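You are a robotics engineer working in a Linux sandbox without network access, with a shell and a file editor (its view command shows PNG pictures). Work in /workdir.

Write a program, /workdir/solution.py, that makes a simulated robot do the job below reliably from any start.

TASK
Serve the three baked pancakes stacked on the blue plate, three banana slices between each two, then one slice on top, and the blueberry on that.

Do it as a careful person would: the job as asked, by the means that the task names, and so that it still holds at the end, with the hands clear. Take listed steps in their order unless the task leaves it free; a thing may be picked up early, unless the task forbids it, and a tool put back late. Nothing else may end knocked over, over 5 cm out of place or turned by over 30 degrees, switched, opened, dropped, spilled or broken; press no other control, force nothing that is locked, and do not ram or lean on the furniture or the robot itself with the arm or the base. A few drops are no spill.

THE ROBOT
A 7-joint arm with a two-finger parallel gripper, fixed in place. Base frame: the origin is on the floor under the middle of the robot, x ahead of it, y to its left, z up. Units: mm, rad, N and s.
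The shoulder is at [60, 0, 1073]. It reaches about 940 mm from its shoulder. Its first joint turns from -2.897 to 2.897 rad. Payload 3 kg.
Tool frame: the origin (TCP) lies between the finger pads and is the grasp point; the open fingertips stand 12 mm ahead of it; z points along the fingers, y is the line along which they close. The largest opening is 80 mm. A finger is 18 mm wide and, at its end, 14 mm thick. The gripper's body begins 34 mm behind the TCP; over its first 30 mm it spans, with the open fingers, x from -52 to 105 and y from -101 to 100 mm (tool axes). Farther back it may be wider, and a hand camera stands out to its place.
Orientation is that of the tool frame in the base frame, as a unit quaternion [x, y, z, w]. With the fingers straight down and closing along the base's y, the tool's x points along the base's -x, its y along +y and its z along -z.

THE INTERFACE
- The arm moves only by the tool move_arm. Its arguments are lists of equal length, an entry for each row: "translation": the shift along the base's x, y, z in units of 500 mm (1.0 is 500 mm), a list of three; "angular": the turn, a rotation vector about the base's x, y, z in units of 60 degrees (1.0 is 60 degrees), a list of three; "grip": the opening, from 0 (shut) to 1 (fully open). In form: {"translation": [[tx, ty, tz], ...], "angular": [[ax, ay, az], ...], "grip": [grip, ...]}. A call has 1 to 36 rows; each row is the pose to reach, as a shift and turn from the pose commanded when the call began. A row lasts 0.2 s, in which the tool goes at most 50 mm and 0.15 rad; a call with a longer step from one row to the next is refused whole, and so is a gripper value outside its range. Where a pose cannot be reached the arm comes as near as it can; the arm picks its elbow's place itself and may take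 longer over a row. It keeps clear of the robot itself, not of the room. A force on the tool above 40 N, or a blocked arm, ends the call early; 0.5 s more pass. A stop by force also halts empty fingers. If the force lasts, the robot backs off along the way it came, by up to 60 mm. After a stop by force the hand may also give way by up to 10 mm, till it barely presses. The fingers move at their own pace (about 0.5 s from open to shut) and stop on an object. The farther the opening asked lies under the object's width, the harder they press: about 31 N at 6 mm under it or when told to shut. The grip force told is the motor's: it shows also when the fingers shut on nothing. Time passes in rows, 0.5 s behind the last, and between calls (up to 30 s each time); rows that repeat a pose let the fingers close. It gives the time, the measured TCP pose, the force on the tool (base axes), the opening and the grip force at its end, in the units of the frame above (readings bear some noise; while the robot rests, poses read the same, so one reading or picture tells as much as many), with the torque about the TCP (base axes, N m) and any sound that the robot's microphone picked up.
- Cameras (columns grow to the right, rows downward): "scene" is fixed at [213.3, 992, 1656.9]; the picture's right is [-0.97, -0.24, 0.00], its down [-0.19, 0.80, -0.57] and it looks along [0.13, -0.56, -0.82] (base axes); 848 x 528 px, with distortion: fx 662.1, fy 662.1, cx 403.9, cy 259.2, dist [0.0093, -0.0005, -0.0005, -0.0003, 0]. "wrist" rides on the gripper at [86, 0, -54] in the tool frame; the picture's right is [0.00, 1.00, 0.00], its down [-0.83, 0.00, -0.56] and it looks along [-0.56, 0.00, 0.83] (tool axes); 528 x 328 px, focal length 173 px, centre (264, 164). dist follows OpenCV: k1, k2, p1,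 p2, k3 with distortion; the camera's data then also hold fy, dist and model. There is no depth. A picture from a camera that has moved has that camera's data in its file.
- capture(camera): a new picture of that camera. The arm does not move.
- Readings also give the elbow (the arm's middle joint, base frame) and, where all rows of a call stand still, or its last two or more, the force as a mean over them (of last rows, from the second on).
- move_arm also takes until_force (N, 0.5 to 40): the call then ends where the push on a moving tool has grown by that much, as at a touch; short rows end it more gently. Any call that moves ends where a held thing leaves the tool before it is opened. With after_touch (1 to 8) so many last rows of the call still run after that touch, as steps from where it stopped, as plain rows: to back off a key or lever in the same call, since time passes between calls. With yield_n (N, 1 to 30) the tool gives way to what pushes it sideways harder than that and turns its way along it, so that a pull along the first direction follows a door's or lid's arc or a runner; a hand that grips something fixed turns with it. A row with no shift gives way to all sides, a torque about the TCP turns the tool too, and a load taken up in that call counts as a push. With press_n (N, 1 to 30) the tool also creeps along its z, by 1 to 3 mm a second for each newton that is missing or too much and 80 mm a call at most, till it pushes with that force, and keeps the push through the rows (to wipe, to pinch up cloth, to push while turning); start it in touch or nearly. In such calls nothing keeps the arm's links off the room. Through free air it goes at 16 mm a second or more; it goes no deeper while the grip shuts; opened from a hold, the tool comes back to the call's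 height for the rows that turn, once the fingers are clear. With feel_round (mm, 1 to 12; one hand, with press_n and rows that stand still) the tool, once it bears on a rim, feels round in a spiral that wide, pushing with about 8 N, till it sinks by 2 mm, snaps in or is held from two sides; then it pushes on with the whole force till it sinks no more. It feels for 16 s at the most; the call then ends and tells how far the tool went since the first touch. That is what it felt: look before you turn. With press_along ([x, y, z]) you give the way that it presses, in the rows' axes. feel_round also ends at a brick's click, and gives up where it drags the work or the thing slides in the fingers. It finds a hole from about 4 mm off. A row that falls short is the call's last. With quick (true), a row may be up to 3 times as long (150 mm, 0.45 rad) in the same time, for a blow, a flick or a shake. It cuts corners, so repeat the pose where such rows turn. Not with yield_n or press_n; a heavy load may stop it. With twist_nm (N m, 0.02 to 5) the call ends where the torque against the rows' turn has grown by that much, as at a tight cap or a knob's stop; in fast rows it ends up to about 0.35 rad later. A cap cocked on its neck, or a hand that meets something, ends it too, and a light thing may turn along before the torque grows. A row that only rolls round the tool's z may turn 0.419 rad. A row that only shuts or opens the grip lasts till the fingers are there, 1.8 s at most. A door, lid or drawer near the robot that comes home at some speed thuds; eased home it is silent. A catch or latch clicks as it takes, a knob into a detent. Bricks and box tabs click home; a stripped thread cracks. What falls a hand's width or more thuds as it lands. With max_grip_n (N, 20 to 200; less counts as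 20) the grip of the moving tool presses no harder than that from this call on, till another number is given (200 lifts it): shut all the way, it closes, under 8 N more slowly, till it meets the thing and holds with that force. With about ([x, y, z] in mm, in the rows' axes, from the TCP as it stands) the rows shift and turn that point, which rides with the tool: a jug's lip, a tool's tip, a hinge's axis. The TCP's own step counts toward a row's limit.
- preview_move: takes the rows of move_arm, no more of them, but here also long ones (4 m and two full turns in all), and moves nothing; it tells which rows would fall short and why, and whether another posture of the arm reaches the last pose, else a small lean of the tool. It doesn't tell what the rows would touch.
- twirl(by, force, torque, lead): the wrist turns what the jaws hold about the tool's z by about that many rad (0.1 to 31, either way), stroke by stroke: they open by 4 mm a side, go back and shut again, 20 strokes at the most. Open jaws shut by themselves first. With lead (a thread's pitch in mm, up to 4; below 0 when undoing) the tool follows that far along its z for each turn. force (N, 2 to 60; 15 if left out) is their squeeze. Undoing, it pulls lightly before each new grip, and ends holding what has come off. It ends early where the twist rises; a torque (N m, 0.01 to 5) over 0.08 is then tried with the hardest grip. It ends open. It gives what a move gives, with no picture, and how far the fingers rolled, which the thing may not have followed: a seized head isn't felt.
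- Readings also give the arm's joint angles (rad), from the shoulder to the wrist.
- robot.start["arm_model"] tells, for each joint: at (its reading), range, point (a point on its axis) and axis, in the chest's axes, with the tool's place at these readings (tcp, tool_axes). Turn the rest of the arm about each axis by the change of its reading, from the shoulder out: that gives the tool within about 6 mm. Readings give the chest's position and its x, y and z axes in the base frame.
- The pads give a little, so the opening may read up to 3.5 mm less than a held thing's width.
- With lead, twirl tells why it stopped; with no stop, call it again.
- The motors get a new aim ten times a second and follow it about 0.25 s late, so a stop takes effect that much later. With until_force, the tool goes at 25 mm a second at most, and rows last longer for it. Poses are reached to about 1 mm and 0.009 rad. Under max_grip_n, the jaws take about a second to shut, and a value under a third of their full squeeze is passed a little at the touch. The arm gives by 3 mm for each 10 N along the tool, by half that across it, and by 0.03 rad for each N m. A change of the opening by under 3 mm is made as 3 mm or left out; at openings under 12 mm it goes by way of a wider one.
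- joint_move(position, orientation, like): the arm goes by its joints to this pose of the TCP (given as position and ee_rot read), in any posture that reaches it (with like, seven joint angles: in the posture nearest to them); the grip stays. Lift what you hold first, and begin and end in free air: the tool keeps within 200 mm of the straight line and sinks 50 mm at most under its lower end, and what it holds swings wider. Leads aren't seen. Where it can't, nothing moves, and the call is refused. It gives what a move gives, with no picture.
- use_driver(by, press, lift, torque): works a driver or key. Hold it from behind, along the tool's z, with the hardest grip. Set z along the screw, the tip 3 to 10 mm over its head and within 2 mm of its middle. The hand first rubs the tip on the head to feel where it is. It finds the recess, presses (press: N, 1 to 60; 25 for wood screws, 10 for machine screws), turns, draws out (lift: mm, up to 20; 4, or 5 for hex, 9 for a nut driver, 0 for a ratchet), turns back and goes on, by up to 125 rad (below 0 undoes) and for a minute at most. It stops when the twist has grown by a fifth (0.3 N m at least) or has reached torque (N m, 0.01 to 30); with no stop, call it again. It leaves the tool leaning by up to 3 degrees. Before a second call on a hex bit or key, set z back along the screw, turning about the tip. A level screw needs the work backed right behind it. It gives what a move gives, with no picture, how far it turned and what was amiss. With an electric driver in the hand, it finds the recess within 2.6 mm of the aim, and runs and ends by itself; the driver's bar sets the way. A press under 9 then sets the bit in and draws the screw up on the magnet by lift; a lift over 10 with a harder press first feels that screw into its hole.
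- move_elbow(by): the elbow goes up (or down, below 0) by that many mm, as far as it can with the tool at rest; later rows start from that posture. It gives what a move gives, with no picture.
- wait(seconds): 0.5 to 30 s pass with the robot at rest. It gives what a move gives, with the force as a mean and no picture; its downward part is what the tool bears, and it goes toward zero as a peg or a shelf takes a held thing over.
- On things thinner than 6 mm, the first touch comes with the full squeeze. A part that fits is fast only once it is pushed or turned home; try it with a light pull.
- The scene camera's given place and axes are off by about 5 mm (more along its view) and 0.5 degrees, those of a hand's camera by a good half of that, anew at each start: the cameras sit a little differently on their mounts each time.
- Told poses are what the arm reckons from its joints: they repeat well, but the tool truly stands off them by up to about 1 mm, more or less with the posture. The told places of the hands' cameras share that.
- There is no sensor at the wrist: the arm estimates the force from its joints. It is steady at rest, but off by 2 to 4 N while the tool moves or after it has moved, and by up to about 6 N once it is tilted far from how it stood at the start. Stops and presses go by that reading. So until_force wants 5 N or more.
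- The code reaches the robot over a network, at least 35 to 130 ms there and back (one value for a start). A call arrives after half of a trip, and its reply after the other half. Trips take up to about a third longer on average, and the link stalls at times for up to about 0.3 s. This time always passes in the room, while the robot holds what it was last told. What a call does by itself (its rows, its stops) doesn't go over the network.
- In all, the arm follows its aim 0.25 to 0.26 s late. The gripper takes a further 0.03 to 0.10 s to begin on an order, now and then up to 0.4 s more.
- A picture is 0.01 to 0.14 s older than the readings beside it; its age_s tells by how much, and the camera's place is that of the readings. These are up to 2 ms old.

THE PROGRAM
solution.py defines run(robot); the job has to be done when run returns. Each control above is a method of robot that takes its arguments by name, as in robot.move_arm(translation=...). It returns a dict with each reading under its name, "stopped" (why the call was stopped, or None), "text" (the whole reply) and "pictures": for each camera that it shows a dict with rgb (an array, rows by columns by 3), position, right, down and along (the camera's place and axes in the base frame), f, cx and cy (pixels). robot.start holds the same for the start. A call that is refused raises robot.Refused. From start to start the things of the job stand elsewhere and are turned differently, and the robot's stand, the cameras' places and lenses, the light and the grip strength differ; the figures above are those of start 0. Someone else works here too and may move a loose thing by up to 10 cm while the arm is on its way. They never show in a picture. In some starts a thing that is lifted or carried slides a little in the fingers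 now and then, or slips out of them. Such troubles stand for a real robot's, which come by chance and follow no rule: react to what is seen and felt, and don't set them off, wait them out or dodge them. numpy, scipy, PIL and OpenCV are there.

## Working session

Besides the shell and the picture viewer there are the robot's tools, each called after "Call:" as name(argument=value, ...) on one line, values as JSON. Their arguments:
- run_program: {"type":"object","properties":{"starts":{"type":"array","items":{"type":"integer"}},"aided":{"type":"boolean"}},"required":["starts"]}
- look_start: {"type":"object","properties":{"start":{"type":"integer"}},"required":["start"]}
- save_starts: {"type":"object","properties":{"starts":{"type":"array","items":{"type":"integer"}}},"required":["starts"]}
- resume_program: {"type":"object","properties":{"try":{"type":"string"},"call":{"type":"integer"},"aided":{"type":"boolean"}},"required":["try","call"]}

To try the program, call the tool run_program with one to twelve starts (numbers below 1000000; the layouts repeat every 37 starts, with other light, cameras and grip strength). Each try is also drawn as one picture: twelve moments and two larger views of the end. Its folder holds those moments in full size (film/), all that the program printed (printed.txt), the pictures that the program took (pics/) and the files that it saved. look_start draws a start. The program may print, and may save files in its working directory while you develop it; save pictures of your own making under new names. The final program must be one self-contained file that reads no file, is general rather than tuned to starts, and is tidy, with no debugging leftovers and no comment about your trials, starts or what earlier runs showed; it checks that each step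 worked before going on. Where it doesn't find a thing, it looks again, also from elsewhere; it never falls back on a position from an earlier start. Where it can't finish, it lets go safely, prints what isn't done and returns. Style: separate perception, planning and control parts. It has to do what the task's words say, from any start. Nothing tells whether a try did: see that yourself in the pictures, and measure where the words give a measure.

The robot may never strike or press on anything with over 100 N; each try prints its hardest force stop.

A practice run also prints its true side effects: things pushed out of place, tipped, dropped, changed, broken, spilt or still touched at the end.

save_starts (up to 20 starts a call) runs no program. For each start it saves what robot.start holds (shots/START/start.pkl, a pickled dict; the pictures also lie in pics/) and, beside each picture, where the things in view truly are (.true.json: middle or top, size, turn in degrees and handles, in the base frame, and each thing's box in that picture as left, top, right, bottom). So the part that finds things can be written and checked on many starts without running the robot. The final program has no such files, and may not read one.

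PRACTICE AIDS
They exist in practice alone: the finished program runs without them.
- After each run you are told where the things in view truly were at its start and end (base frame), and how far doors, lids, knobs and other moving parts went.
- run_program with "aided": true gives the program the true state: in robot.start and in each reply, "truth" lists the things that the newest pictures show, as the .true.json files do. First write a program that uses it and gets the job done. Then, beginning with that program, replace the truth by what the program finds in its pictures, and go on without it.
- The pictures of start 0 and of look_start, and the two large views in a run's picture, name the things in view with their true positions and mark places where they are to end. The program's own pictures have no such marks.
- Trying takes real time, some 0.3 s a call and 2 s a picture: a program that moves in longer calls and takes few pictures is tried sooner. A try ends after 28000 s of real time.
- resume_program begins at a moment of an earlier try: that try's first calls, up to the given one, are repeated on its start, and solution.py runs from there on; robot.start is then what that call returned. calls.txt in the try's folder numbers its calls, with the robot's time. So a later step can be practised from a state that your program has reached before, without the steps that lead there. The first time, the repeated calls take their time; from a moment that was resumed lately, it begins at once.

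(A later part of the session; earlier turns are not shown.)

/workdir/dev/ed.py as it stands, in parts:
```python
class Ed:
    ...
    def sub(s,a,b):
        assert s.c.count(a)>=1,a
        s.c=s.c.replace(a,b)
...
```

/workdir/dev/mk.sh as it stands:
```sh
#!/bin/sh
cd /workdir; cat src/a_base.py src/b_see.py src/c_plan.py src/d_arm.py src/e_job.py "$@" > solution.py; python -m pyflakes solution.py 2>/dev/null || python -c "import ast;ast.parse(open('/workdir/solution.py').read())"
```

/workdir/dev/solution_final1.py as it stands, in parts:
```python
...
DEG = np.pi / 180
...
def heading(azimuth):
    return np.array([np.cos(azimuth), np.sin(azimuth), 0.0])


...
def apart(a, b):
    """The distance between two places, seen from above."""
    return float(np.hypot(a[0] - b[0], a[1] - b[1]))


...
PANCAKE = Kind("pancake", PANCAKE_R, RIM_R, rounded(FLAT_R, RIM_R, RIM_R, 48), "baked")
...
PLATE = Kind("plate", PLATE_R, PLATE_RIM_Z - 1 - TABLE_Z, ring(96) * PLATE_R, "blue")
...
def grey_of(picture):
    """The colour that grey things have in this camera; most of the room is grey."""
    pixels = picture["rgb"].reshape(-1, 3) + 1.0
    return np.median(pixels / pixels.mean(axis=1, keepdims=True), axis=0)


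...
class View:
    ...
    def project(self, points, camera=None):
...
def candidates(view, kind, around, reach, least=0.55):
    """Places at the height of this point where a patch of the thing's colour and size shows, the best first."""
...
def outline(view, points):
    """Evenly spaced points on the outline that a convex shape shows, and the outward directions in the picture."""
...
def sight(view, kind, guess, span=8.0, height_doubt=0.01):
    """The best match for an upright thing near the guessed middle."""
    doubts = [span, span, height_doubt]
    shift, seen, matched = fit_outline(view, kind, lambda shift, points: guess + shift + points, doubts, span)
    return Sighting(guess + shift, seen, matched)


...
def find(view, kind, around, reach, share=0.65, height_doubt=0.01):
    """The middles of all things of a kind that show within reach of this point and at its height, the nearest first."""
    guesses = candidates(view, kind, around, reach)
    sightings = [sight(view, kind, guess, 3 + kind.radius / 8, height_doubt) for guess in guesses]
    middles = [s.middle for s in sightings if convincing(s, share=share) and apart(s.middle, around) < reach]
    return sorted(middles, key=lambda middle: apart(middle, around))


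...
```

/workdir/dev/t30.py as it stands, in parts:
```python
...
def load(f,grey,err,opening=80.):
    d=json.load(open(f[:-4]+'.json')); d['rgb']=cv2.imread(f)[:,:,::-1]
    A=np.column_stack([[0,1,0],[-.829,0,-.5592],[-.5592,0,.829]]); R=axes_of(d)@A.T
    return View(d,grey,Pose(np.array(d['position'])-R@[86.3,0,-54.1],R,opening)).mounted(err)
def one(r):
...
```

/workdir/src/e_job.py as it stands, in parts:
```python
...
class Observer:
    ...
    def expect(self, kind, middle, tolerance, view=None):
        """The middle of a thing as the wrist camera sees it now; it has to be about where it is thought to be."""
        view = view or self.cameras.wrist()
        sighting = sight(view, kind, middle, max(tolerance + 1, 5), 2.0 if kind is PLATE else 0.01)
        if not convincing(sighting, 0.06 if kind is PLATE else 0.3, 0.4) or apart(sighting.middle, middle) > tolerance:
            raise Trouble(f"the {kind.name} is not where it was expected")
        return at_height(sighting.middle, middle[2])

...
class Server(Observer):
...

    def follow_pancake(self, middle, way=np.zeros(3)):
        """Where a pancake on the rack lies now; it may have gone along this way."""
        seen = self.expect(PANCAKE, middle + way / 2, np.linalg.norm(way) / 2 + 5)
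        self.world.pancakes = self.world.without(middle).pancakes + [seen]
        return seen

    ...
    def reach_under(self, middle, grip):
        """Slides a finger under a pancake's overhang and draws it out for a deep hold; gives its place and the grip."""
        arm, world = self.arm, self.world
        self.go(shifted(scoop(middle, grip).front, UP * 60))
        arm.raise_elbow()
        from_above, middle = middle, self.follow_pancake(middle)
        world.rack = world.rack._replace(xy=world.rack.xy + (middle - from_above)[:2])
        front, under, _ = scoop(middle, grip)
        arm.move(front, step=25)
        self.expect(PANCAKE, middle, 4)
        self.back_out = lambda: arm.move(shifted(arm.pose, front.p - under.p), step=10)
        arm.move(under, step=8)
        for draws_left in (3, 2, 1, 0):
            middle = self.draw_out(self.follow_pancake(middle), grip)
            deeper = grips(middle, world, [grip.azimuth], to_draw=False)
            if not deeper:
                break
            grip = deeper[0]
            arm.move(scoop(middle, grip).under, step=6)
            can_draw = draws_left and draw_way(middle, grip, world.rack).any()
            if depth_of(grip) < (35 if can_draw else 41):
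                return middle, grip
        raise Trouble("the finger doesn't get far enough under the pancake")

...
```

View /workdir/dev/b.png

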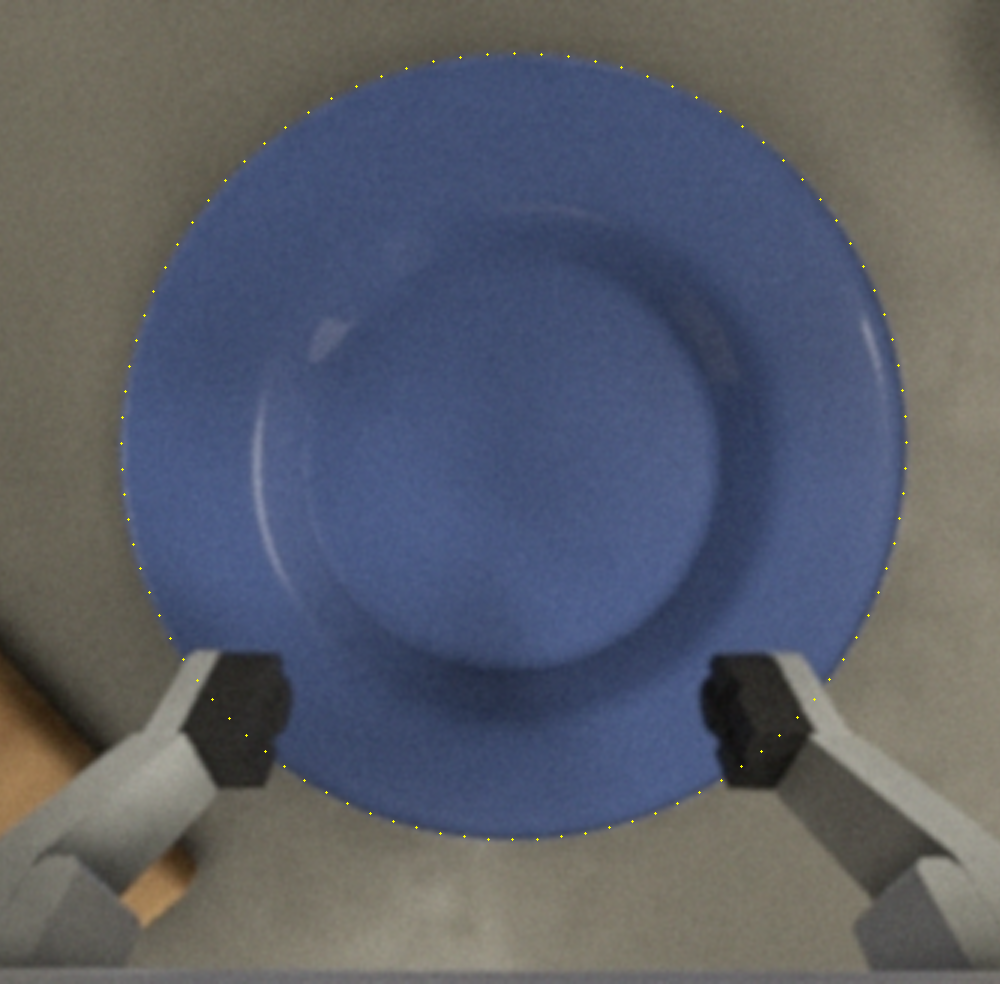

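```bash
cd /workdir && cat > dev/t32.py <<'E'
import sys; sys.path.insert(0,'dev')
from t30 import *
np.set_printoptions(precision=1,suppress=True,linewidth=190)
r='/workdir/runs/055_start37101'
grey=grey_of(dict(rgb=cv2.imread(r+'/pics/000_wrist.png')[:,:,::-1]))
err=np.r_[-.8,.8,6.6,np.array([.2,-.1,0])*DEG]
tiles=[]
for n,m in ((35,[275,682]),(40,[275,682]),(46,[275,682]),(48,[275,682]),(147,[190,592]),(152,[190,592]),(181,[190,592]),(184,[190,592]),(186,[190,592]),(276,[106,660]),(280,[106,660]),(282,[106,660])):
    f=r+'/pics/%03d_wrist.png'%n; m=np.r_[m,821.]
    v=load(f,grey,err); u=load(f,grey,np.zeros(6))
    S=[sight(w,PANCAKE,m,8,h) for w in (v,u) for h in (.01,6)]
    print(n,v.position,v.axes[:,2].round(2),[(s.middle-m,float(round(s.matched,2))) for s in S])
    if n in(147,152,184,40):
        im=cv2.resize(cv2.imread(f),None,fx=4,fy=4,interpolation=cv2.INTER_CUBIC)
        for p in v.project(outline(v,m+PANCAKE.shape)[0]): cv2.circle(im,tuple(np.round((p+.5)*4-.5).astype(int)),2,(0,255,0),-1)
        c=(v.project(m)*4).astype(int); y=np.clip(c[1]-320,0,im.shape[0]-640); tiles.append(im[y:y+640,c[0]-200:c[0]+200])
cv2.imwrite('dev/b.png',np.hstack(tiles))
E
python dev/t32.py; cat runs/055_start37101/pics/152_wrist.json; echo; cat runs/055_start37101/pics/000_wrist.json; echo; cat runs/053_start27/pics/000_wrist.json
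```

```text
35 [ 166.1  684.  1034.9] [-0.1  0.  -1. ] [(array([ 1.8, -0. ,  0. ]), 0.99), (array([ 1.6, -0. ,  0.3]), 0.99), (array([ 5. , -1.4,  0. ]), 0.98), (array([ 2.2, -1.3,  5.4]), 1.0)]
40 [ 168.9  685.5 1034.9] [-0.1  0.  -1. ] [(array([ 1.7, -0.1,  0. ]), 1.0), (array([ 1.6, -0.1,  0.3]), 1.0), (array([ 4.9, -1.5,  0. ]), 0.99), (array([ 2.1, -1.4,  5.5]), 1.0)]
46 [291.  557.9 928. ] [-0.1  0.9 -0.4] [(array([-0.4,  3.3,  0. ]), 1.0), (array([-0.3,  2.9,  0.4]), 1.0), (array([-1.2,  1.1,  0. ]), 1.0), (array([-0.5, -2.3,  3.7]), 1.0)]
48 [288.3 561.3 867.8] [-0.1  0.9 -0.4] [(array([-0.1,  4.4,  0. ]), 0.96), (array([0.3, 2.6, 1. ]), 0.97), (array([-2.2,  5.4,  0. ]), 0.95), (array([ 0. , -2.8,  4.5]), 0.97)]
147 [ 155.   682.6 1034.4] [-0.1  0.  -1. ] [(array([ 0.6, -0.9,  0. ]), 0.95), (array([ 0.5, -0.6,  0.6]), 0.95), (array([ 1.8, -5. ,  0. ]), 0.94), (array([ 0.8, -2.3,  6. ]), 0.95)]
152 [147.4 454.9 925. ] [ 0.3  0.9 -0.3] [(array([2.2, 4.3, 0. ]), 0.89), (array([1.6, 2.6, 1.6]), 0.89), (array([ 0.1, -0.9,  0. ]), 0.86), (array([-0.6, -3.1,  2. ]), 0.85)]
181 [139.7 455.1 925.2] [ 0.4  0.8 -0.3] [(array([2.4, 4.1, 0. ]), 0.85), (array([1.7, 2.6, 1.4]), 0.85), (array([-0.1, -1. ,  0. ]), 0.82), (array([-1.1, -3.1,  1.9]), 0.84)]
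184 [141.  459.8 865.3] [ 0.4  0.8 -0.3] [(array([2.2, 6.5, 0. ]), 0.92), (array([0.8, 2.5, 1.8]), 0.92), (array([0.2, 2.6, 0. ]), 0.88), (array([-2.1, -3.4,  2.6]), 0.92)]
186 [176.4 478.3 864.9] [ 0.4  0.8 -0.3] [(array([1., 5., 0.]), 0.69), (array([1.1, 2.9, 1.3]), 0.72), (array([-0.6,  0.6,  0. ]), 0.61), (array([-1.5, -2.9,  2.1]), 0.62)]
276 [ 147.3  691.8 1035.2] [-0.1  0.  -1. ] [(array([ 3. ,  0.9, -0. ]), 1.0), (array([ 2.8,  0.8, -0.8]), 1.0), (array([ 1.8, -1.4,  0. ]), 1.0), (array([ 2.7, -0.7,  4.8]), 1.0)]
280 [ 86.7 520.5 925.3] [ 0.2  0.9 -0.3] [(array([2.5, 5.6, 0. ]), 0.93), (array([2.4, 4.9, 0.6]), 0.93), (array([1.2, 0.1, 0. ]), 0.89), (array([ 0.9, -1.4,  1.3]), 0.89)]
282 [ 86.2 524.9 864.7] [ 0.2  0.9 -0.3] [(array([3.2, 7.4, 0. ]), 0.98), (array([2.9, 5.8, 0.7]), 0.98), (array([2. , 3.1, 0. ]), 0.99), (array([ 1.5, -0.6,  1.6]), 0.98)]
{"position": [145.6, 448.5, 926.1], "right": [-0.3048, -0.1934, -0.9326], "down": [-0.887, 0.4141, 0.204], "along": [0.3468, 0.8895, -0.2978], "f": 172.8, "cx": 264.0, "cy": 164.0, "age_s": 0.111}
{"position": [364.6, 179.1, 1089.0], "right": [-0.0017, 1.0, -0.0022], "down": [0.8266, 0.0027, 0.5627], "along": [0.5627, -0.0008, -0.8266], "f": 172.8, "cx": 264.0, "cy": 164.0, "age_s": 0.107}
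{"position": [381.6, 126.6, 1095.1], "right": [-0.0007, 1.0, -0.0025], "down": [0.8273, 0.002, 0.5617], "along": [0.5617, -0.0017, -0.8273], "f": 172.8, "cx": 264.0, "cy": 164.0, "age_s": 0.021}
```

View /workdir/dev/b.png

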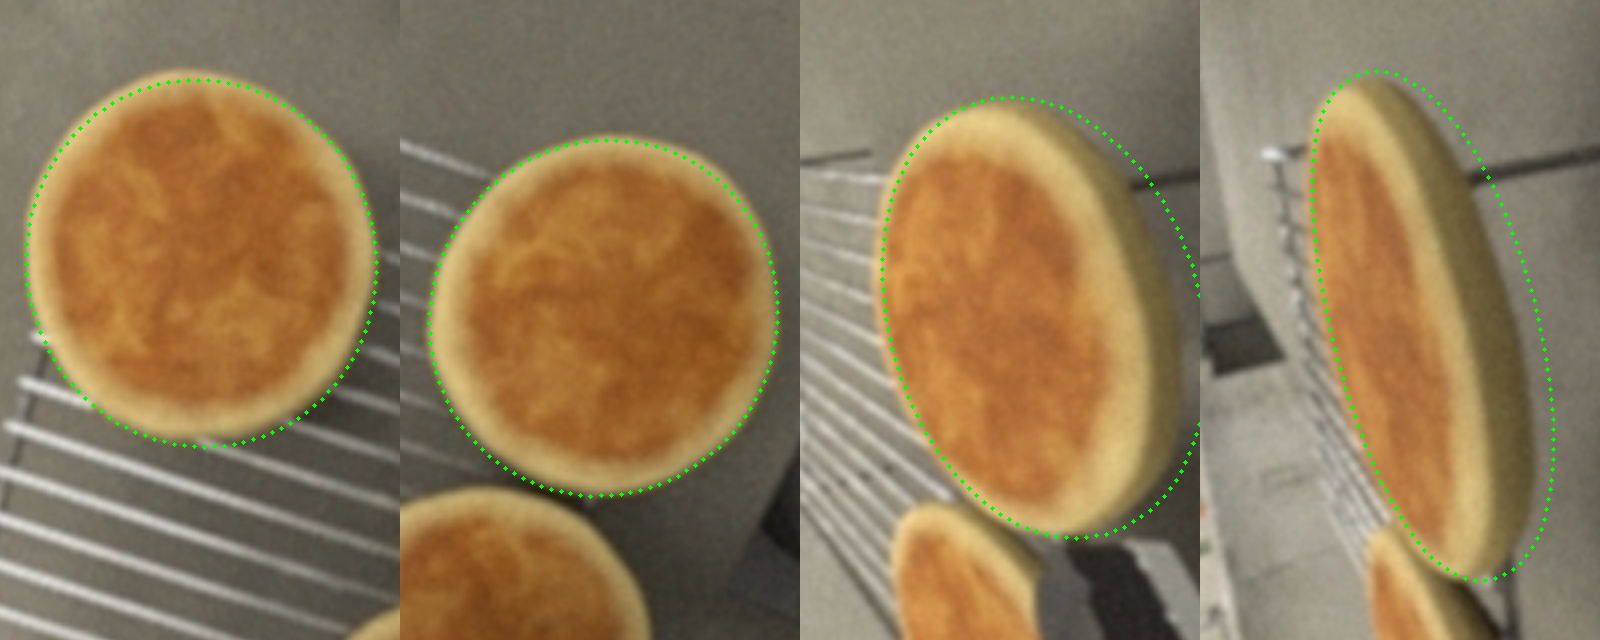

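```bash
cd /workdir && nproc && ls runs | sed 's/_start.*//' | uniq -c | tail -24 | tr '\n' ' '; cat > dev/t33.py <<'E'
import sys; sys.path.insert(0,'dev')
from t30 import *
def safe(r):
    try: return one(r)
    except Exception as e: return r,None,[]
if __name__=='__main__':
    R=sorted(r for r in glob.glob('/workdir/runs/0[45]?_start*'))
    rows=[]
    with Pool(4) as p:
        for r,err,out in p.imap(safe,R):
            if out: rows.append((max(o[2] for o in out[:3]),np.median([o[3] for o in out]),r[-15:],[float(o[2]) for o in out],err[:3]))
    print(len(R),len(rows)); print(np.percentile([x[0] for x in rows],[50,75,90,95,99]))
    for x in sorted(rows,key=lambda x:-x[0])[:14]: print(x)
E
timeout 560 python dev/t33.py; grep -h "Looking again" runs/0[45]*/printed.txt | sed 's/At [0-9]* s: //' | sort | uniq -c | sort -rn
```

```text
2
      1 033       8 034      10 035       3 036       1 037       1 038       1 039       1 040       1 041       8 042       4 043       2 044       2 045      12 046      12 047      12 048      12 049       4 050      12 051      12 052      10 053       8 054      12 055       1 x 124 118
[1.2 1.6 2.2 2.8 4.6]
(5.4, np.float64(3.5), '/055_start37101', [4.0, 5.4, 5.3, 4.5, 4.7], array([-0.9,  0.8,  6.6]))
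(4.6, np.float64(-3.7), '/052_start18588', [4.5, 4.6, 4.3], array([-1.3, -2.7, -0.2]))
(4.5, np.float64(-1.4), '/051_start18588', [4.5, 4.0, 4.5, 4.2, 4.7, 4.6, 4.5, 4.7], array([-1.3, -2.9, -0.2]))
(3.2, np.float64(2.2), '/049_start15142', [2.1, 3.2, 3.2], array([3.5, 3.9, 1.5]))
(3.0, np.float64(-0.4), 's/046_start3737', [3.0, 1.0, 1.7], array([0.9, 3.3, 1.3]))
(2.9, np.float64(1.7), '/048_start11360', [1.6, 2.8, 2.9], array([1.5, 2.8, 6. ]))
(2.8, np.float64(-2.3), 's/047_start7487', [2.8, 2.3, 2.7], array([-2.5, -2.3, -0.8]))
(2.7, np.float64(1.9), '/048_start11199', [1.7, 2.7, 2.4], array([-0.6,  2.8, 10.3]))
(2.6, np.float64(1.35), 's/047_start7715', [1.9, 2.6], array([ 1.4,  0.9, -2.9]))
(2.5, np.float64(-2.4), '/051_start18816', [1.0, 2.5, 2.5], array([ 0.8,  2.9, -0.5]))
(2.3, np.float64(1.4), '/051_start18930', [0.8, 1.8, 2.3], array([-0.8,  2. ,  0.2]))
(2.2, np.float64(1.4), 's/047_start7791', [1.0, 2.2, 2.1], array([0.6, 0.9, 3. ]))
(2.2, np.float64(1.1), 's/048_start7715', [2.2, 1.9, 1.9], array([ 1.3,  0.9, -2.9]))
(2.0, np.float64(1.4), 's/046_start3966', [2.0, 1.4, 1.7], array([-1.3, -0.7,  5.2]))
     18 the hand has no room at the slice. Looking again.
     16 the slice is not in the jaws. Looking again.
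     12 the slice is not where it was expected. Looking again.
      9 the plate is not where it was expected. Looking again.
      9 the pancake is not where it was expected. Looking again.
      8 the rack with the pancakes was not found. Looking again.
      7 the top pancake doesn't lie flat on the stack. Looking again.
      7 no berry found. Looking again.
      5 the pancake is not in the jaws. Looking again.
      5 the finger doesn't get far enough under the pancake. Looking again.
      4 the hand has no room to push the pancake. Looking again.
      4 the berry is not in the jaws. Looking again.[ WARN:0@0.243] global loadsave.cpp:275 findDecoder imread_('/workdir/runs/040_start51/pics/000_wrist.png'): can't open/read file: check file path/integrity
```

```bash
cd /workdir && cat > dev/t34.py <<'E'
import sys; sys.path.insert(0,'dev')
from t30 import *
def two(r):
  try:
    r,err,_=one(r)
    if err is None: return []
    F=sorted(glob.glob(r+'/pics/*_wrist.png'))[1:]; J=[json.load(open(f[:-4]+'.json')) for f in F]
    grey=grey_of(dict(rgb=cv2.imread(r+'/pics/000_wrist.png')[:,:,::-1])); out=[]
    for i in range(1,len(F)-2):
        if J[i-1]['along'][2]<-0.9 and J[i-1]['position'][2]>1020 and J[i]['along'][2]>-0.6 and J[i]['position'][2]<960 and J[i+1]['along'][2]>-0.6 and J[i+2]['along'][2]>-0.6:
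            a,b,c,d=(load(f,grey,err) for f in F[i-1:i+3])
            Q=find(a,PANCAKE,a.position+a.axes[:,2]*(821-a.position[2])/a.axes[2,2],260)
            if not Q: continue
            m=min(Q,key=lambda q:apart(q,b.tool.p+b.tool.R[:,2]*70))
            s6,s10=sight(b,PANCAKE,m,6),sight(b,PANCAKE,m,10)
            ang=np.random.rand()*6.28; sw=sight(b,PANCAKE,s6.middle+8*heading(ang),10)
            f5,f7=sight(c,PANCAKE,s6.middle,5),sight(c,PANCAKE,s6.middle,7); u=sight(d,PANCAKE,s6.middle,6); u8=sight(d,PANCAKE,s6.middle,8)
            out.append((r[-15:],apart(s6.middle,m),apart(s6.middle,s10.middle),apart(sw.middle,s6.middle),apart(f5.middle,s6.middle),apart(f5.middle,f7.middle),apart(u.middle,s6.middle),apart(u.middle,u8.middle),s10.matched,f7.matched,u8.matched))
    return out
  except Exception as e: return []
if __name__=='__main__':
    R=sorted(glob.glob('/workdir/runs/04[6-9]_start*')+glob.glob('/workdir/runs/05[1-5]_start*'))
    with Pool(2) as p: O=sum(p.map(two,R),[])
    A=np.array([o[1:] for o in O]); print(len(A)); np.set_printoptions(precision=2)
    print('top-side, span6-10, from 8 off, front-side, front 5-7, under-side, under 6-8, matched x3')
    print(np.percentile(A,[0,50,90,99,100],axis=0))
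    for k in (0,2,3,5):
        print(k); [print('  ',o[0],np.array(o[1:])) for o in sorted(O,key=lambda o:-o[1+k])[:4]]
E
timeout 570 python dev/t34.py
```

```text
312
top-side, span6-10, from 8 off, front-side, front 5-7, under-side, under 6-8, matched x3
[[0.01 0.   0.   0.01 0.   0.07 0.   0.81 0.77 0.57]
 [0.92 0.01 0.01 0.64 0.01 0.58 0.   0.96 0.98 0.82]
 [2.08 0.02 0.04 1.35 0.02 1.16 0.02 1.   1.   0.86]
 [4.58 0.04 0.07 2.45 0.04 1.71 0.04 1.   1.   0.86]
 [4.73 0.05 0.1  2.58 0.07 2.3  0.05 1.   1.   0.87]]
0
   /055_start37101 [4.73 0.03 0.07 1.93 0.01 1.16 0.   0.93 0.98 0.86]
   /051_start18588 [4.73 0.01 0.01 1.48 0.03 1.3  0.01 0.95 0.98 0.86]
   /051_start18588 [4.7  0.02 0.02 2.43 0.01 1.58 0.04 0.96 0.98 0.85]
   /051_start18588 [4.59 0.01 0.03 1.88 0.02 1.3  0.01 0.98 0.99 0.84]
2
   /051_start18550 [1.1  0.01 0.1  0.36 0.01 0.4  0.01 0.84 0.93 0.66]
   /055_start37101 [4.73 0.03 0.07 1.93 0.01 1.16 0.   0.93 0.98 0.86]
   s/047_start7601 [1.49 0.03 0.07 1.48 0.01 1.16 0.01 0.9  0.86 0.69]
   /049_start15104 [1.49 0.01 0.07 0.76 0.01 0.85 0.01 0.86 0.9  0.7 ]
3
   /048_start11360 [2.76 0.03 0.04 2.58 0.02 0.99 0.02 0.87 0.97 0.75]
   /055_start37101 [4.46 0.01 0.03 2.51 0.02 1.71 0.01 0.85 0.92 0.69]
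   /051_start18588 [4.24 0.01 0.   2.49 0.02 1.42 0.   0.97 0.99 0.87]
   /049_start15142 [3.19 0.01 0.   2.46 0.01 1.86 0.   0.95 0.99 0.85]
5
   /049_start15142 [3.17 0.01 0.03 2.39 0.02 2.3  0.02 0.85 0.88 0.65]
   /048_start11332 [1.2  0.01 0.03 1.91 0.01 2.27 0.   1.   0.99 0.86]
   /049_start15142 [3.19 0.01 0.   2.46 0.01 1.86 0.   0.95 0.99 0.85]
   /055_start37101 [4.46 0.01 0.03 2.51 0.02 1.71 0.01 0.85 0.92 0.69]
```

```bash
cd /workdir && cp solution.py dev/solution_final2.py && python - <<'E'
import sys; sys.path.insert(0,'dev')
from ed import Ed
with Ed('e_job.py') as e:
    e.sub('def follow_pancake(self, middle, way=np.zeros(3)):','def follow_pancake(self, middle, way=np.zeros(3), tolerance=5):')
    e.sub('np.linalg.norm(way) / 2 + 5)','np.linalg.norm(way) / 2 + tolerance)')
    e.sub('from_above, middle = middle, self.follow_pancake(middle)\n','from_above, middle = middle, self.follow_pancake(middle, tolerance=9)   # the arm errs anew in each posture\n')
    e.sub('self.expect(PANCAKE, middle, 4)','self.expect(PANCAKE, middle, 5)')
E
sh dev/mk.sh; diff dev/solution_final2.py solution.py; awk 'length>120' solution.py; python -c "
for s in [37101,40700,40738,40776,40814,40852,40890,40928,40966,41004,41042,41080]: print(s,s%37,end='; ')"
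```

```text
1362c1362
<     def follow_pancake(self, middle, way=np.zeros(3)):
---
>     def follow_pancake(self, middle, way=np.zeros(3), tolerance=5):
1364c1364
<         seen = self.expect(PANCAKE, middle + way / 2, np.linalg.norm(way) / 2 + 5)
---
>         seen = self.expect(PANCAKE, middle + way / 2, np.linalg.norm(way) / 2 + tolerance)
1391c1391
<         from_above, middle = middle, self.follow_pancake(middle)
---
>         from_above, middle = middle, self.follow_pancake(middle, tolerance=9)   # the arm errs anew in each posture
1395c1395
<         self.expect(PANCAKE, middle, 4)
---
>         self.expect(PANCAKE, middle, 5)
37101 27; 40700 0; 40738 1; 40776 2; 40814 3; 40852 4; 40890 5; 40928 6; 40966 7; 41004 8; 41042 9; 41080 10; 
```

```bash
cd /workdir && python - <<'E'
import sys; sys.path.insert(0,'dev')
from ed import Ed
with Ed('e_job.py') as e:
    e.sub('   # the arm errs anew in each posture','    # the view changes from top to side')
E
sh dev/mk.sh; diff dev/solution_final2.py solution.py | grep '^>'; awk 'length>120' solution.py; python -m pyflakes solution.py 2>&1 | head; md5sum solution.py
```

```text
>     def follow_pancake(self, middle, way=np.zeros(3), tolerance=5):
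>         seen = self.expect(PANCAKE, middle + way / 2, np.linalg.norm(way) / 2 + tolerance)
>         from_above, middle = middle, self.follow_pancake(middle, tolerance=9)    # the view changes from top to side
>         self.expect(PANCAKE, middle, 5)
python3.13: No module named pyflakes
7ae4a07e8f731a1bb267e73f08564e19  solution.py
```

Call:
run_program(starts=[37101,18588])

```text
start 37101: the program ran to its end; ended at 373 s after 298 calls; force stops 0; side effects: none; picture: runs/056_start37101/film.png
truly, at the start (base frame, mm): baked pancake middle [106.0, 660.0, 821.0], turned -39.0 degrees; baked pancake middle [190.0, 592.0, 821.0], turned 31.0 degrees; baked pancake middle [275.0, 682.0, 821.0], turned 101.0 degrees; banana slice middle [515.0, 252.0, 779.0], turned -39.0 degrees; banana slice middle [567.0, 210.0, 779.0], turned -8.0 degrees; banana slice middle [618.0, 169.0, 779.0], turned 23.0 degrees; banana slice middle [559.0, 306.0, 779.0], turned 54.0 degrees; banana slice middle [610.0, 265.0, 779.0], turned 85.0 degrees; banana slice middle [662.0, 223.0, 779.0], turned 116.0 degrees; banana slice middle [679.0, 297.0, 779.0], turned 147.0 degrees; blueberry middle [626.0, 340.0, 778.0], turned -39.0 degrees; blue plate middle [450.0, 487.0, 770.0], turned -39.0 degrees; fruit board middle [610.0, 265.0, 766.0], turned -39.0 degrees
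truly, at the end (base frame, mm): baked pancake middle [443.0, 549.0, 826.0], turned -116.0 degrees; baked pancake middle [447.0, 549.0, 799.0], turned -49.0 degrees; baked pancake middle [448.0, 551.0, 772.0], turned 86.0 degrees; banana slice middle [460.0, 582.0, 786.0], turned 109.0 degrees; banana slice middle [454.0, 581.0, 813.0], turned 131.0 degrees; banana slice middle [445.0, 548.0, 840.0], turned 167.0 degrees; banana slice middle [475.0, 531.0, 813.0], turned 174.0 degrees; blueberry middle [447.0, 548.0, 854.0], turned -15.0 degrees; blue plate middle [449.0, 554.0, 770.0], turned -43.0 degrees; pancake rack middle [196.0, 684.0, 787.0], turned -39.0 degrees; fruit board middle [610.0, 265.0, 766.0], turned -39.0 degrees
Done: three pancakes, three slices between each two, and a slice and the berry on top.

start 18588: the program ran to its end; ended at 370 s after 306 calls; force stops 0; side effects: none; picture: runs/056_start18588/film.png
truly, at the start (base frame, mm): baked pancake middle [57.0, 759.0, 821.0], turned -40.0 degrees; baked pancake middle [140.0, 690.0, 821.0], turned 30.0 degrees; baked pancake middle [225.0, 780.0, 821.0], turned 100.0 degrees; banana slice middle [571.0, 479.0, 779.0], turned -79.0 degrees; banana slice middle [583.0, 415.0, 779.0], turned -48.0 degrees; banana slice middle [596.0, 350.0, 779.0], turned -17.0 degrees; banana slice middle [639.0, 493.0, 779.0], turned 14.0 degrees; banana slice middle [652.0, 428.0, 779.0], turned 45.0 degrees; banana slice middle [665.0, 363.0, 779.0], turned 76.0 degrees; banana slice middle [725.0, 409.0, 779.0], turned 107.0 degrees; blueberry middle [712.0, 476.0, 778.0], turned -79.0 degrees; blue plate middle [384.0, 605.0, 770.0], turned -66.0 degrees
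truly, at the end (base frame, mm): baked pancake middle [390.0, 605.0, 826.0], turned -128.0 degrees; baked pancake middle [388.0, 606.0, 799.0], turned -25.0 degrees; baked pancake middle [385.0, 606.0, 772.0], turned 107.0 degrees; banana slice middle [415.0, 595.0, 786.0], turned -63.0 degrees; banana slice middle [415.0, 584.0, 813.0], turned 68.0 degrees; banana slice middle [389.0, 604.0, 840.0], turned 137.0 degrees; blueberry middle [389.0, 604.0, 854.0], turned -69.0 degrees; blue plate middle [384.0, 605.0, 770.0], turned -66.0 degrees; pancake rack middle [146.0, 781.0, 787.0], turned -40.0 degrees; fruit board middle [652.0, 428.0, 766.0], turned -79.0 degrees
Done: three pancakes, three slices between each two, and a slice and the berry on top.
```

```bash
cd /workdir && cat > dev/t35.py <<'E'
import sys; sys.path.insert(0,'dev')
from t30 import *
np.set_printoptions(precision=0,suppress=True,linewidth=190)
r='/workdir/runs/'+sys.argv[1]; c=np.array([float(sys.argv[2]),float(sys.argv[3]),779.])
T=[float(l.split()[1]) for l in open(r+'/calls.txt') if 'capture' in l]
F=[f for f in sorted(glob.glob(r+'/pics/*.png')) if not os.path.basename(f).startswith('000')]
grey=grey_of(dict(rgb=cv2.imread(r+'/pics/000_wrist.png')[:,:,::-1])); last=None; rows=[]
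for t,f in zip(T,F):
    if 'wrist' not in f: continue
    v=load(f,grey,np.zeros(6))
    P=[s for s in (sight(v,PLATE,g,20,4.0) for g in candidates(v,PLATE,c,130,0.3)[:1]) if s.matched>0.2]
    rows.append((t,os.path.basename(f),v.tool.p,[(p.middle[:2],float(round(p.matched,2))) for p in P]))
    if P:
        if last is not None and apart(P[0].middle,last[1])>15:
            for row in rows[max(last[0]-1,0):]: print(*row)
            print('--')
        last=(len(rows)-1,P[0].middle)
E
python dev/t35.py 056_start37101 450 520
```

```text
(no output)
```

View /workdir/runs/056_start37101/film.png

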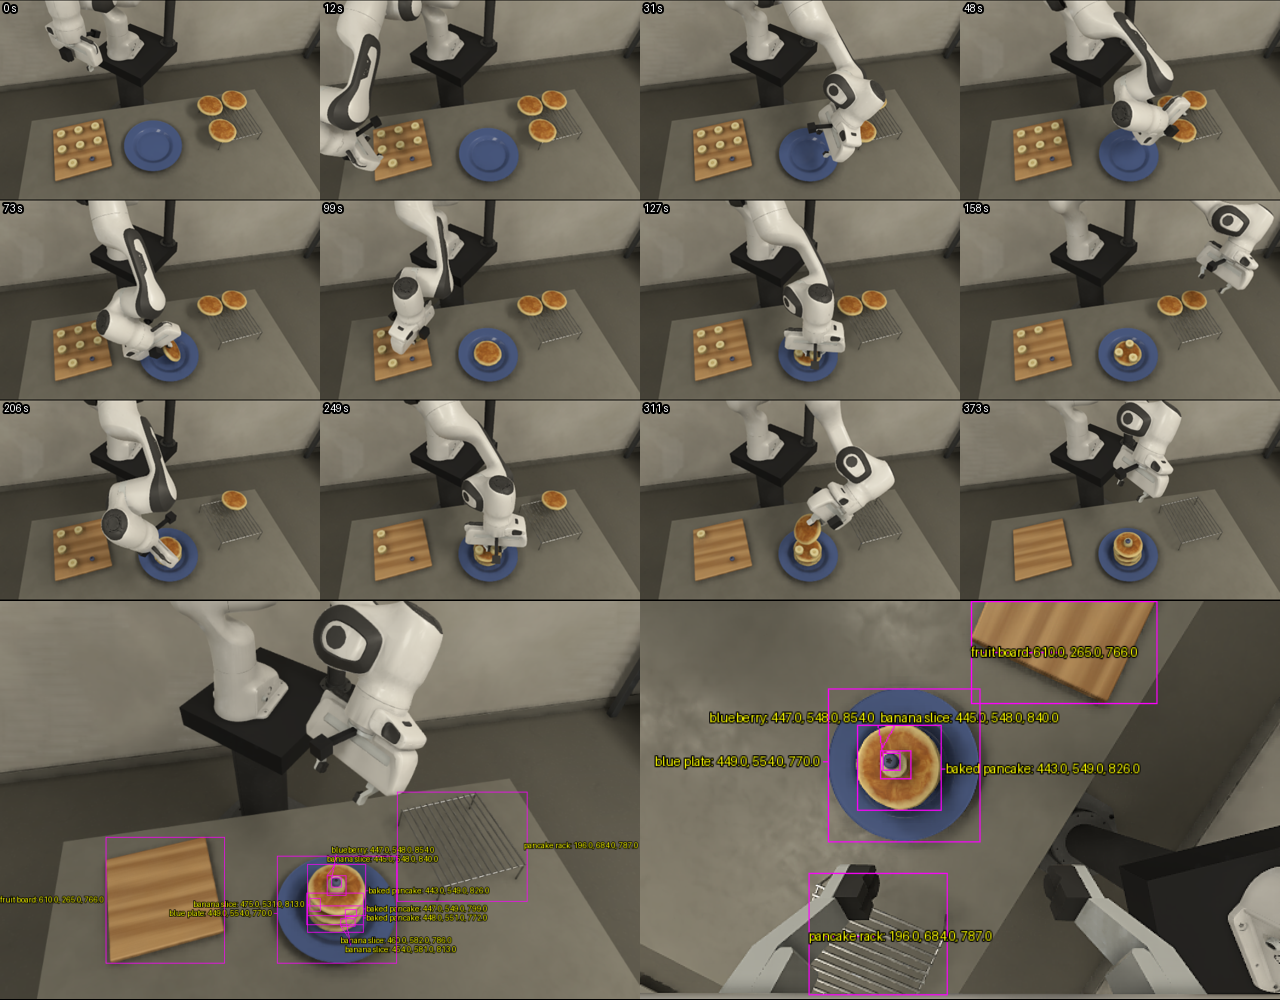

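```bash
cd /workdir && for s in 40700 40741 40781 40821 40861 40901 40941 40981 41021 41061 41101 41141; do echo -n "$s:$((s%37)):$(ls -d runs/*_start$s 2>/dev/null | wc -l) "; done; md5sum solution.py
```

```text
40700:0:0 40741:4:0 40781:7:0 40821:10:0 40861:13:0 40901:16:0 40941:19:0 40981:22:0 41021:25:0 41061:28:0 41101:31:0 41141:34:0 7ae4a07e8f731a1bb267e73f08564e19  solution.py
```

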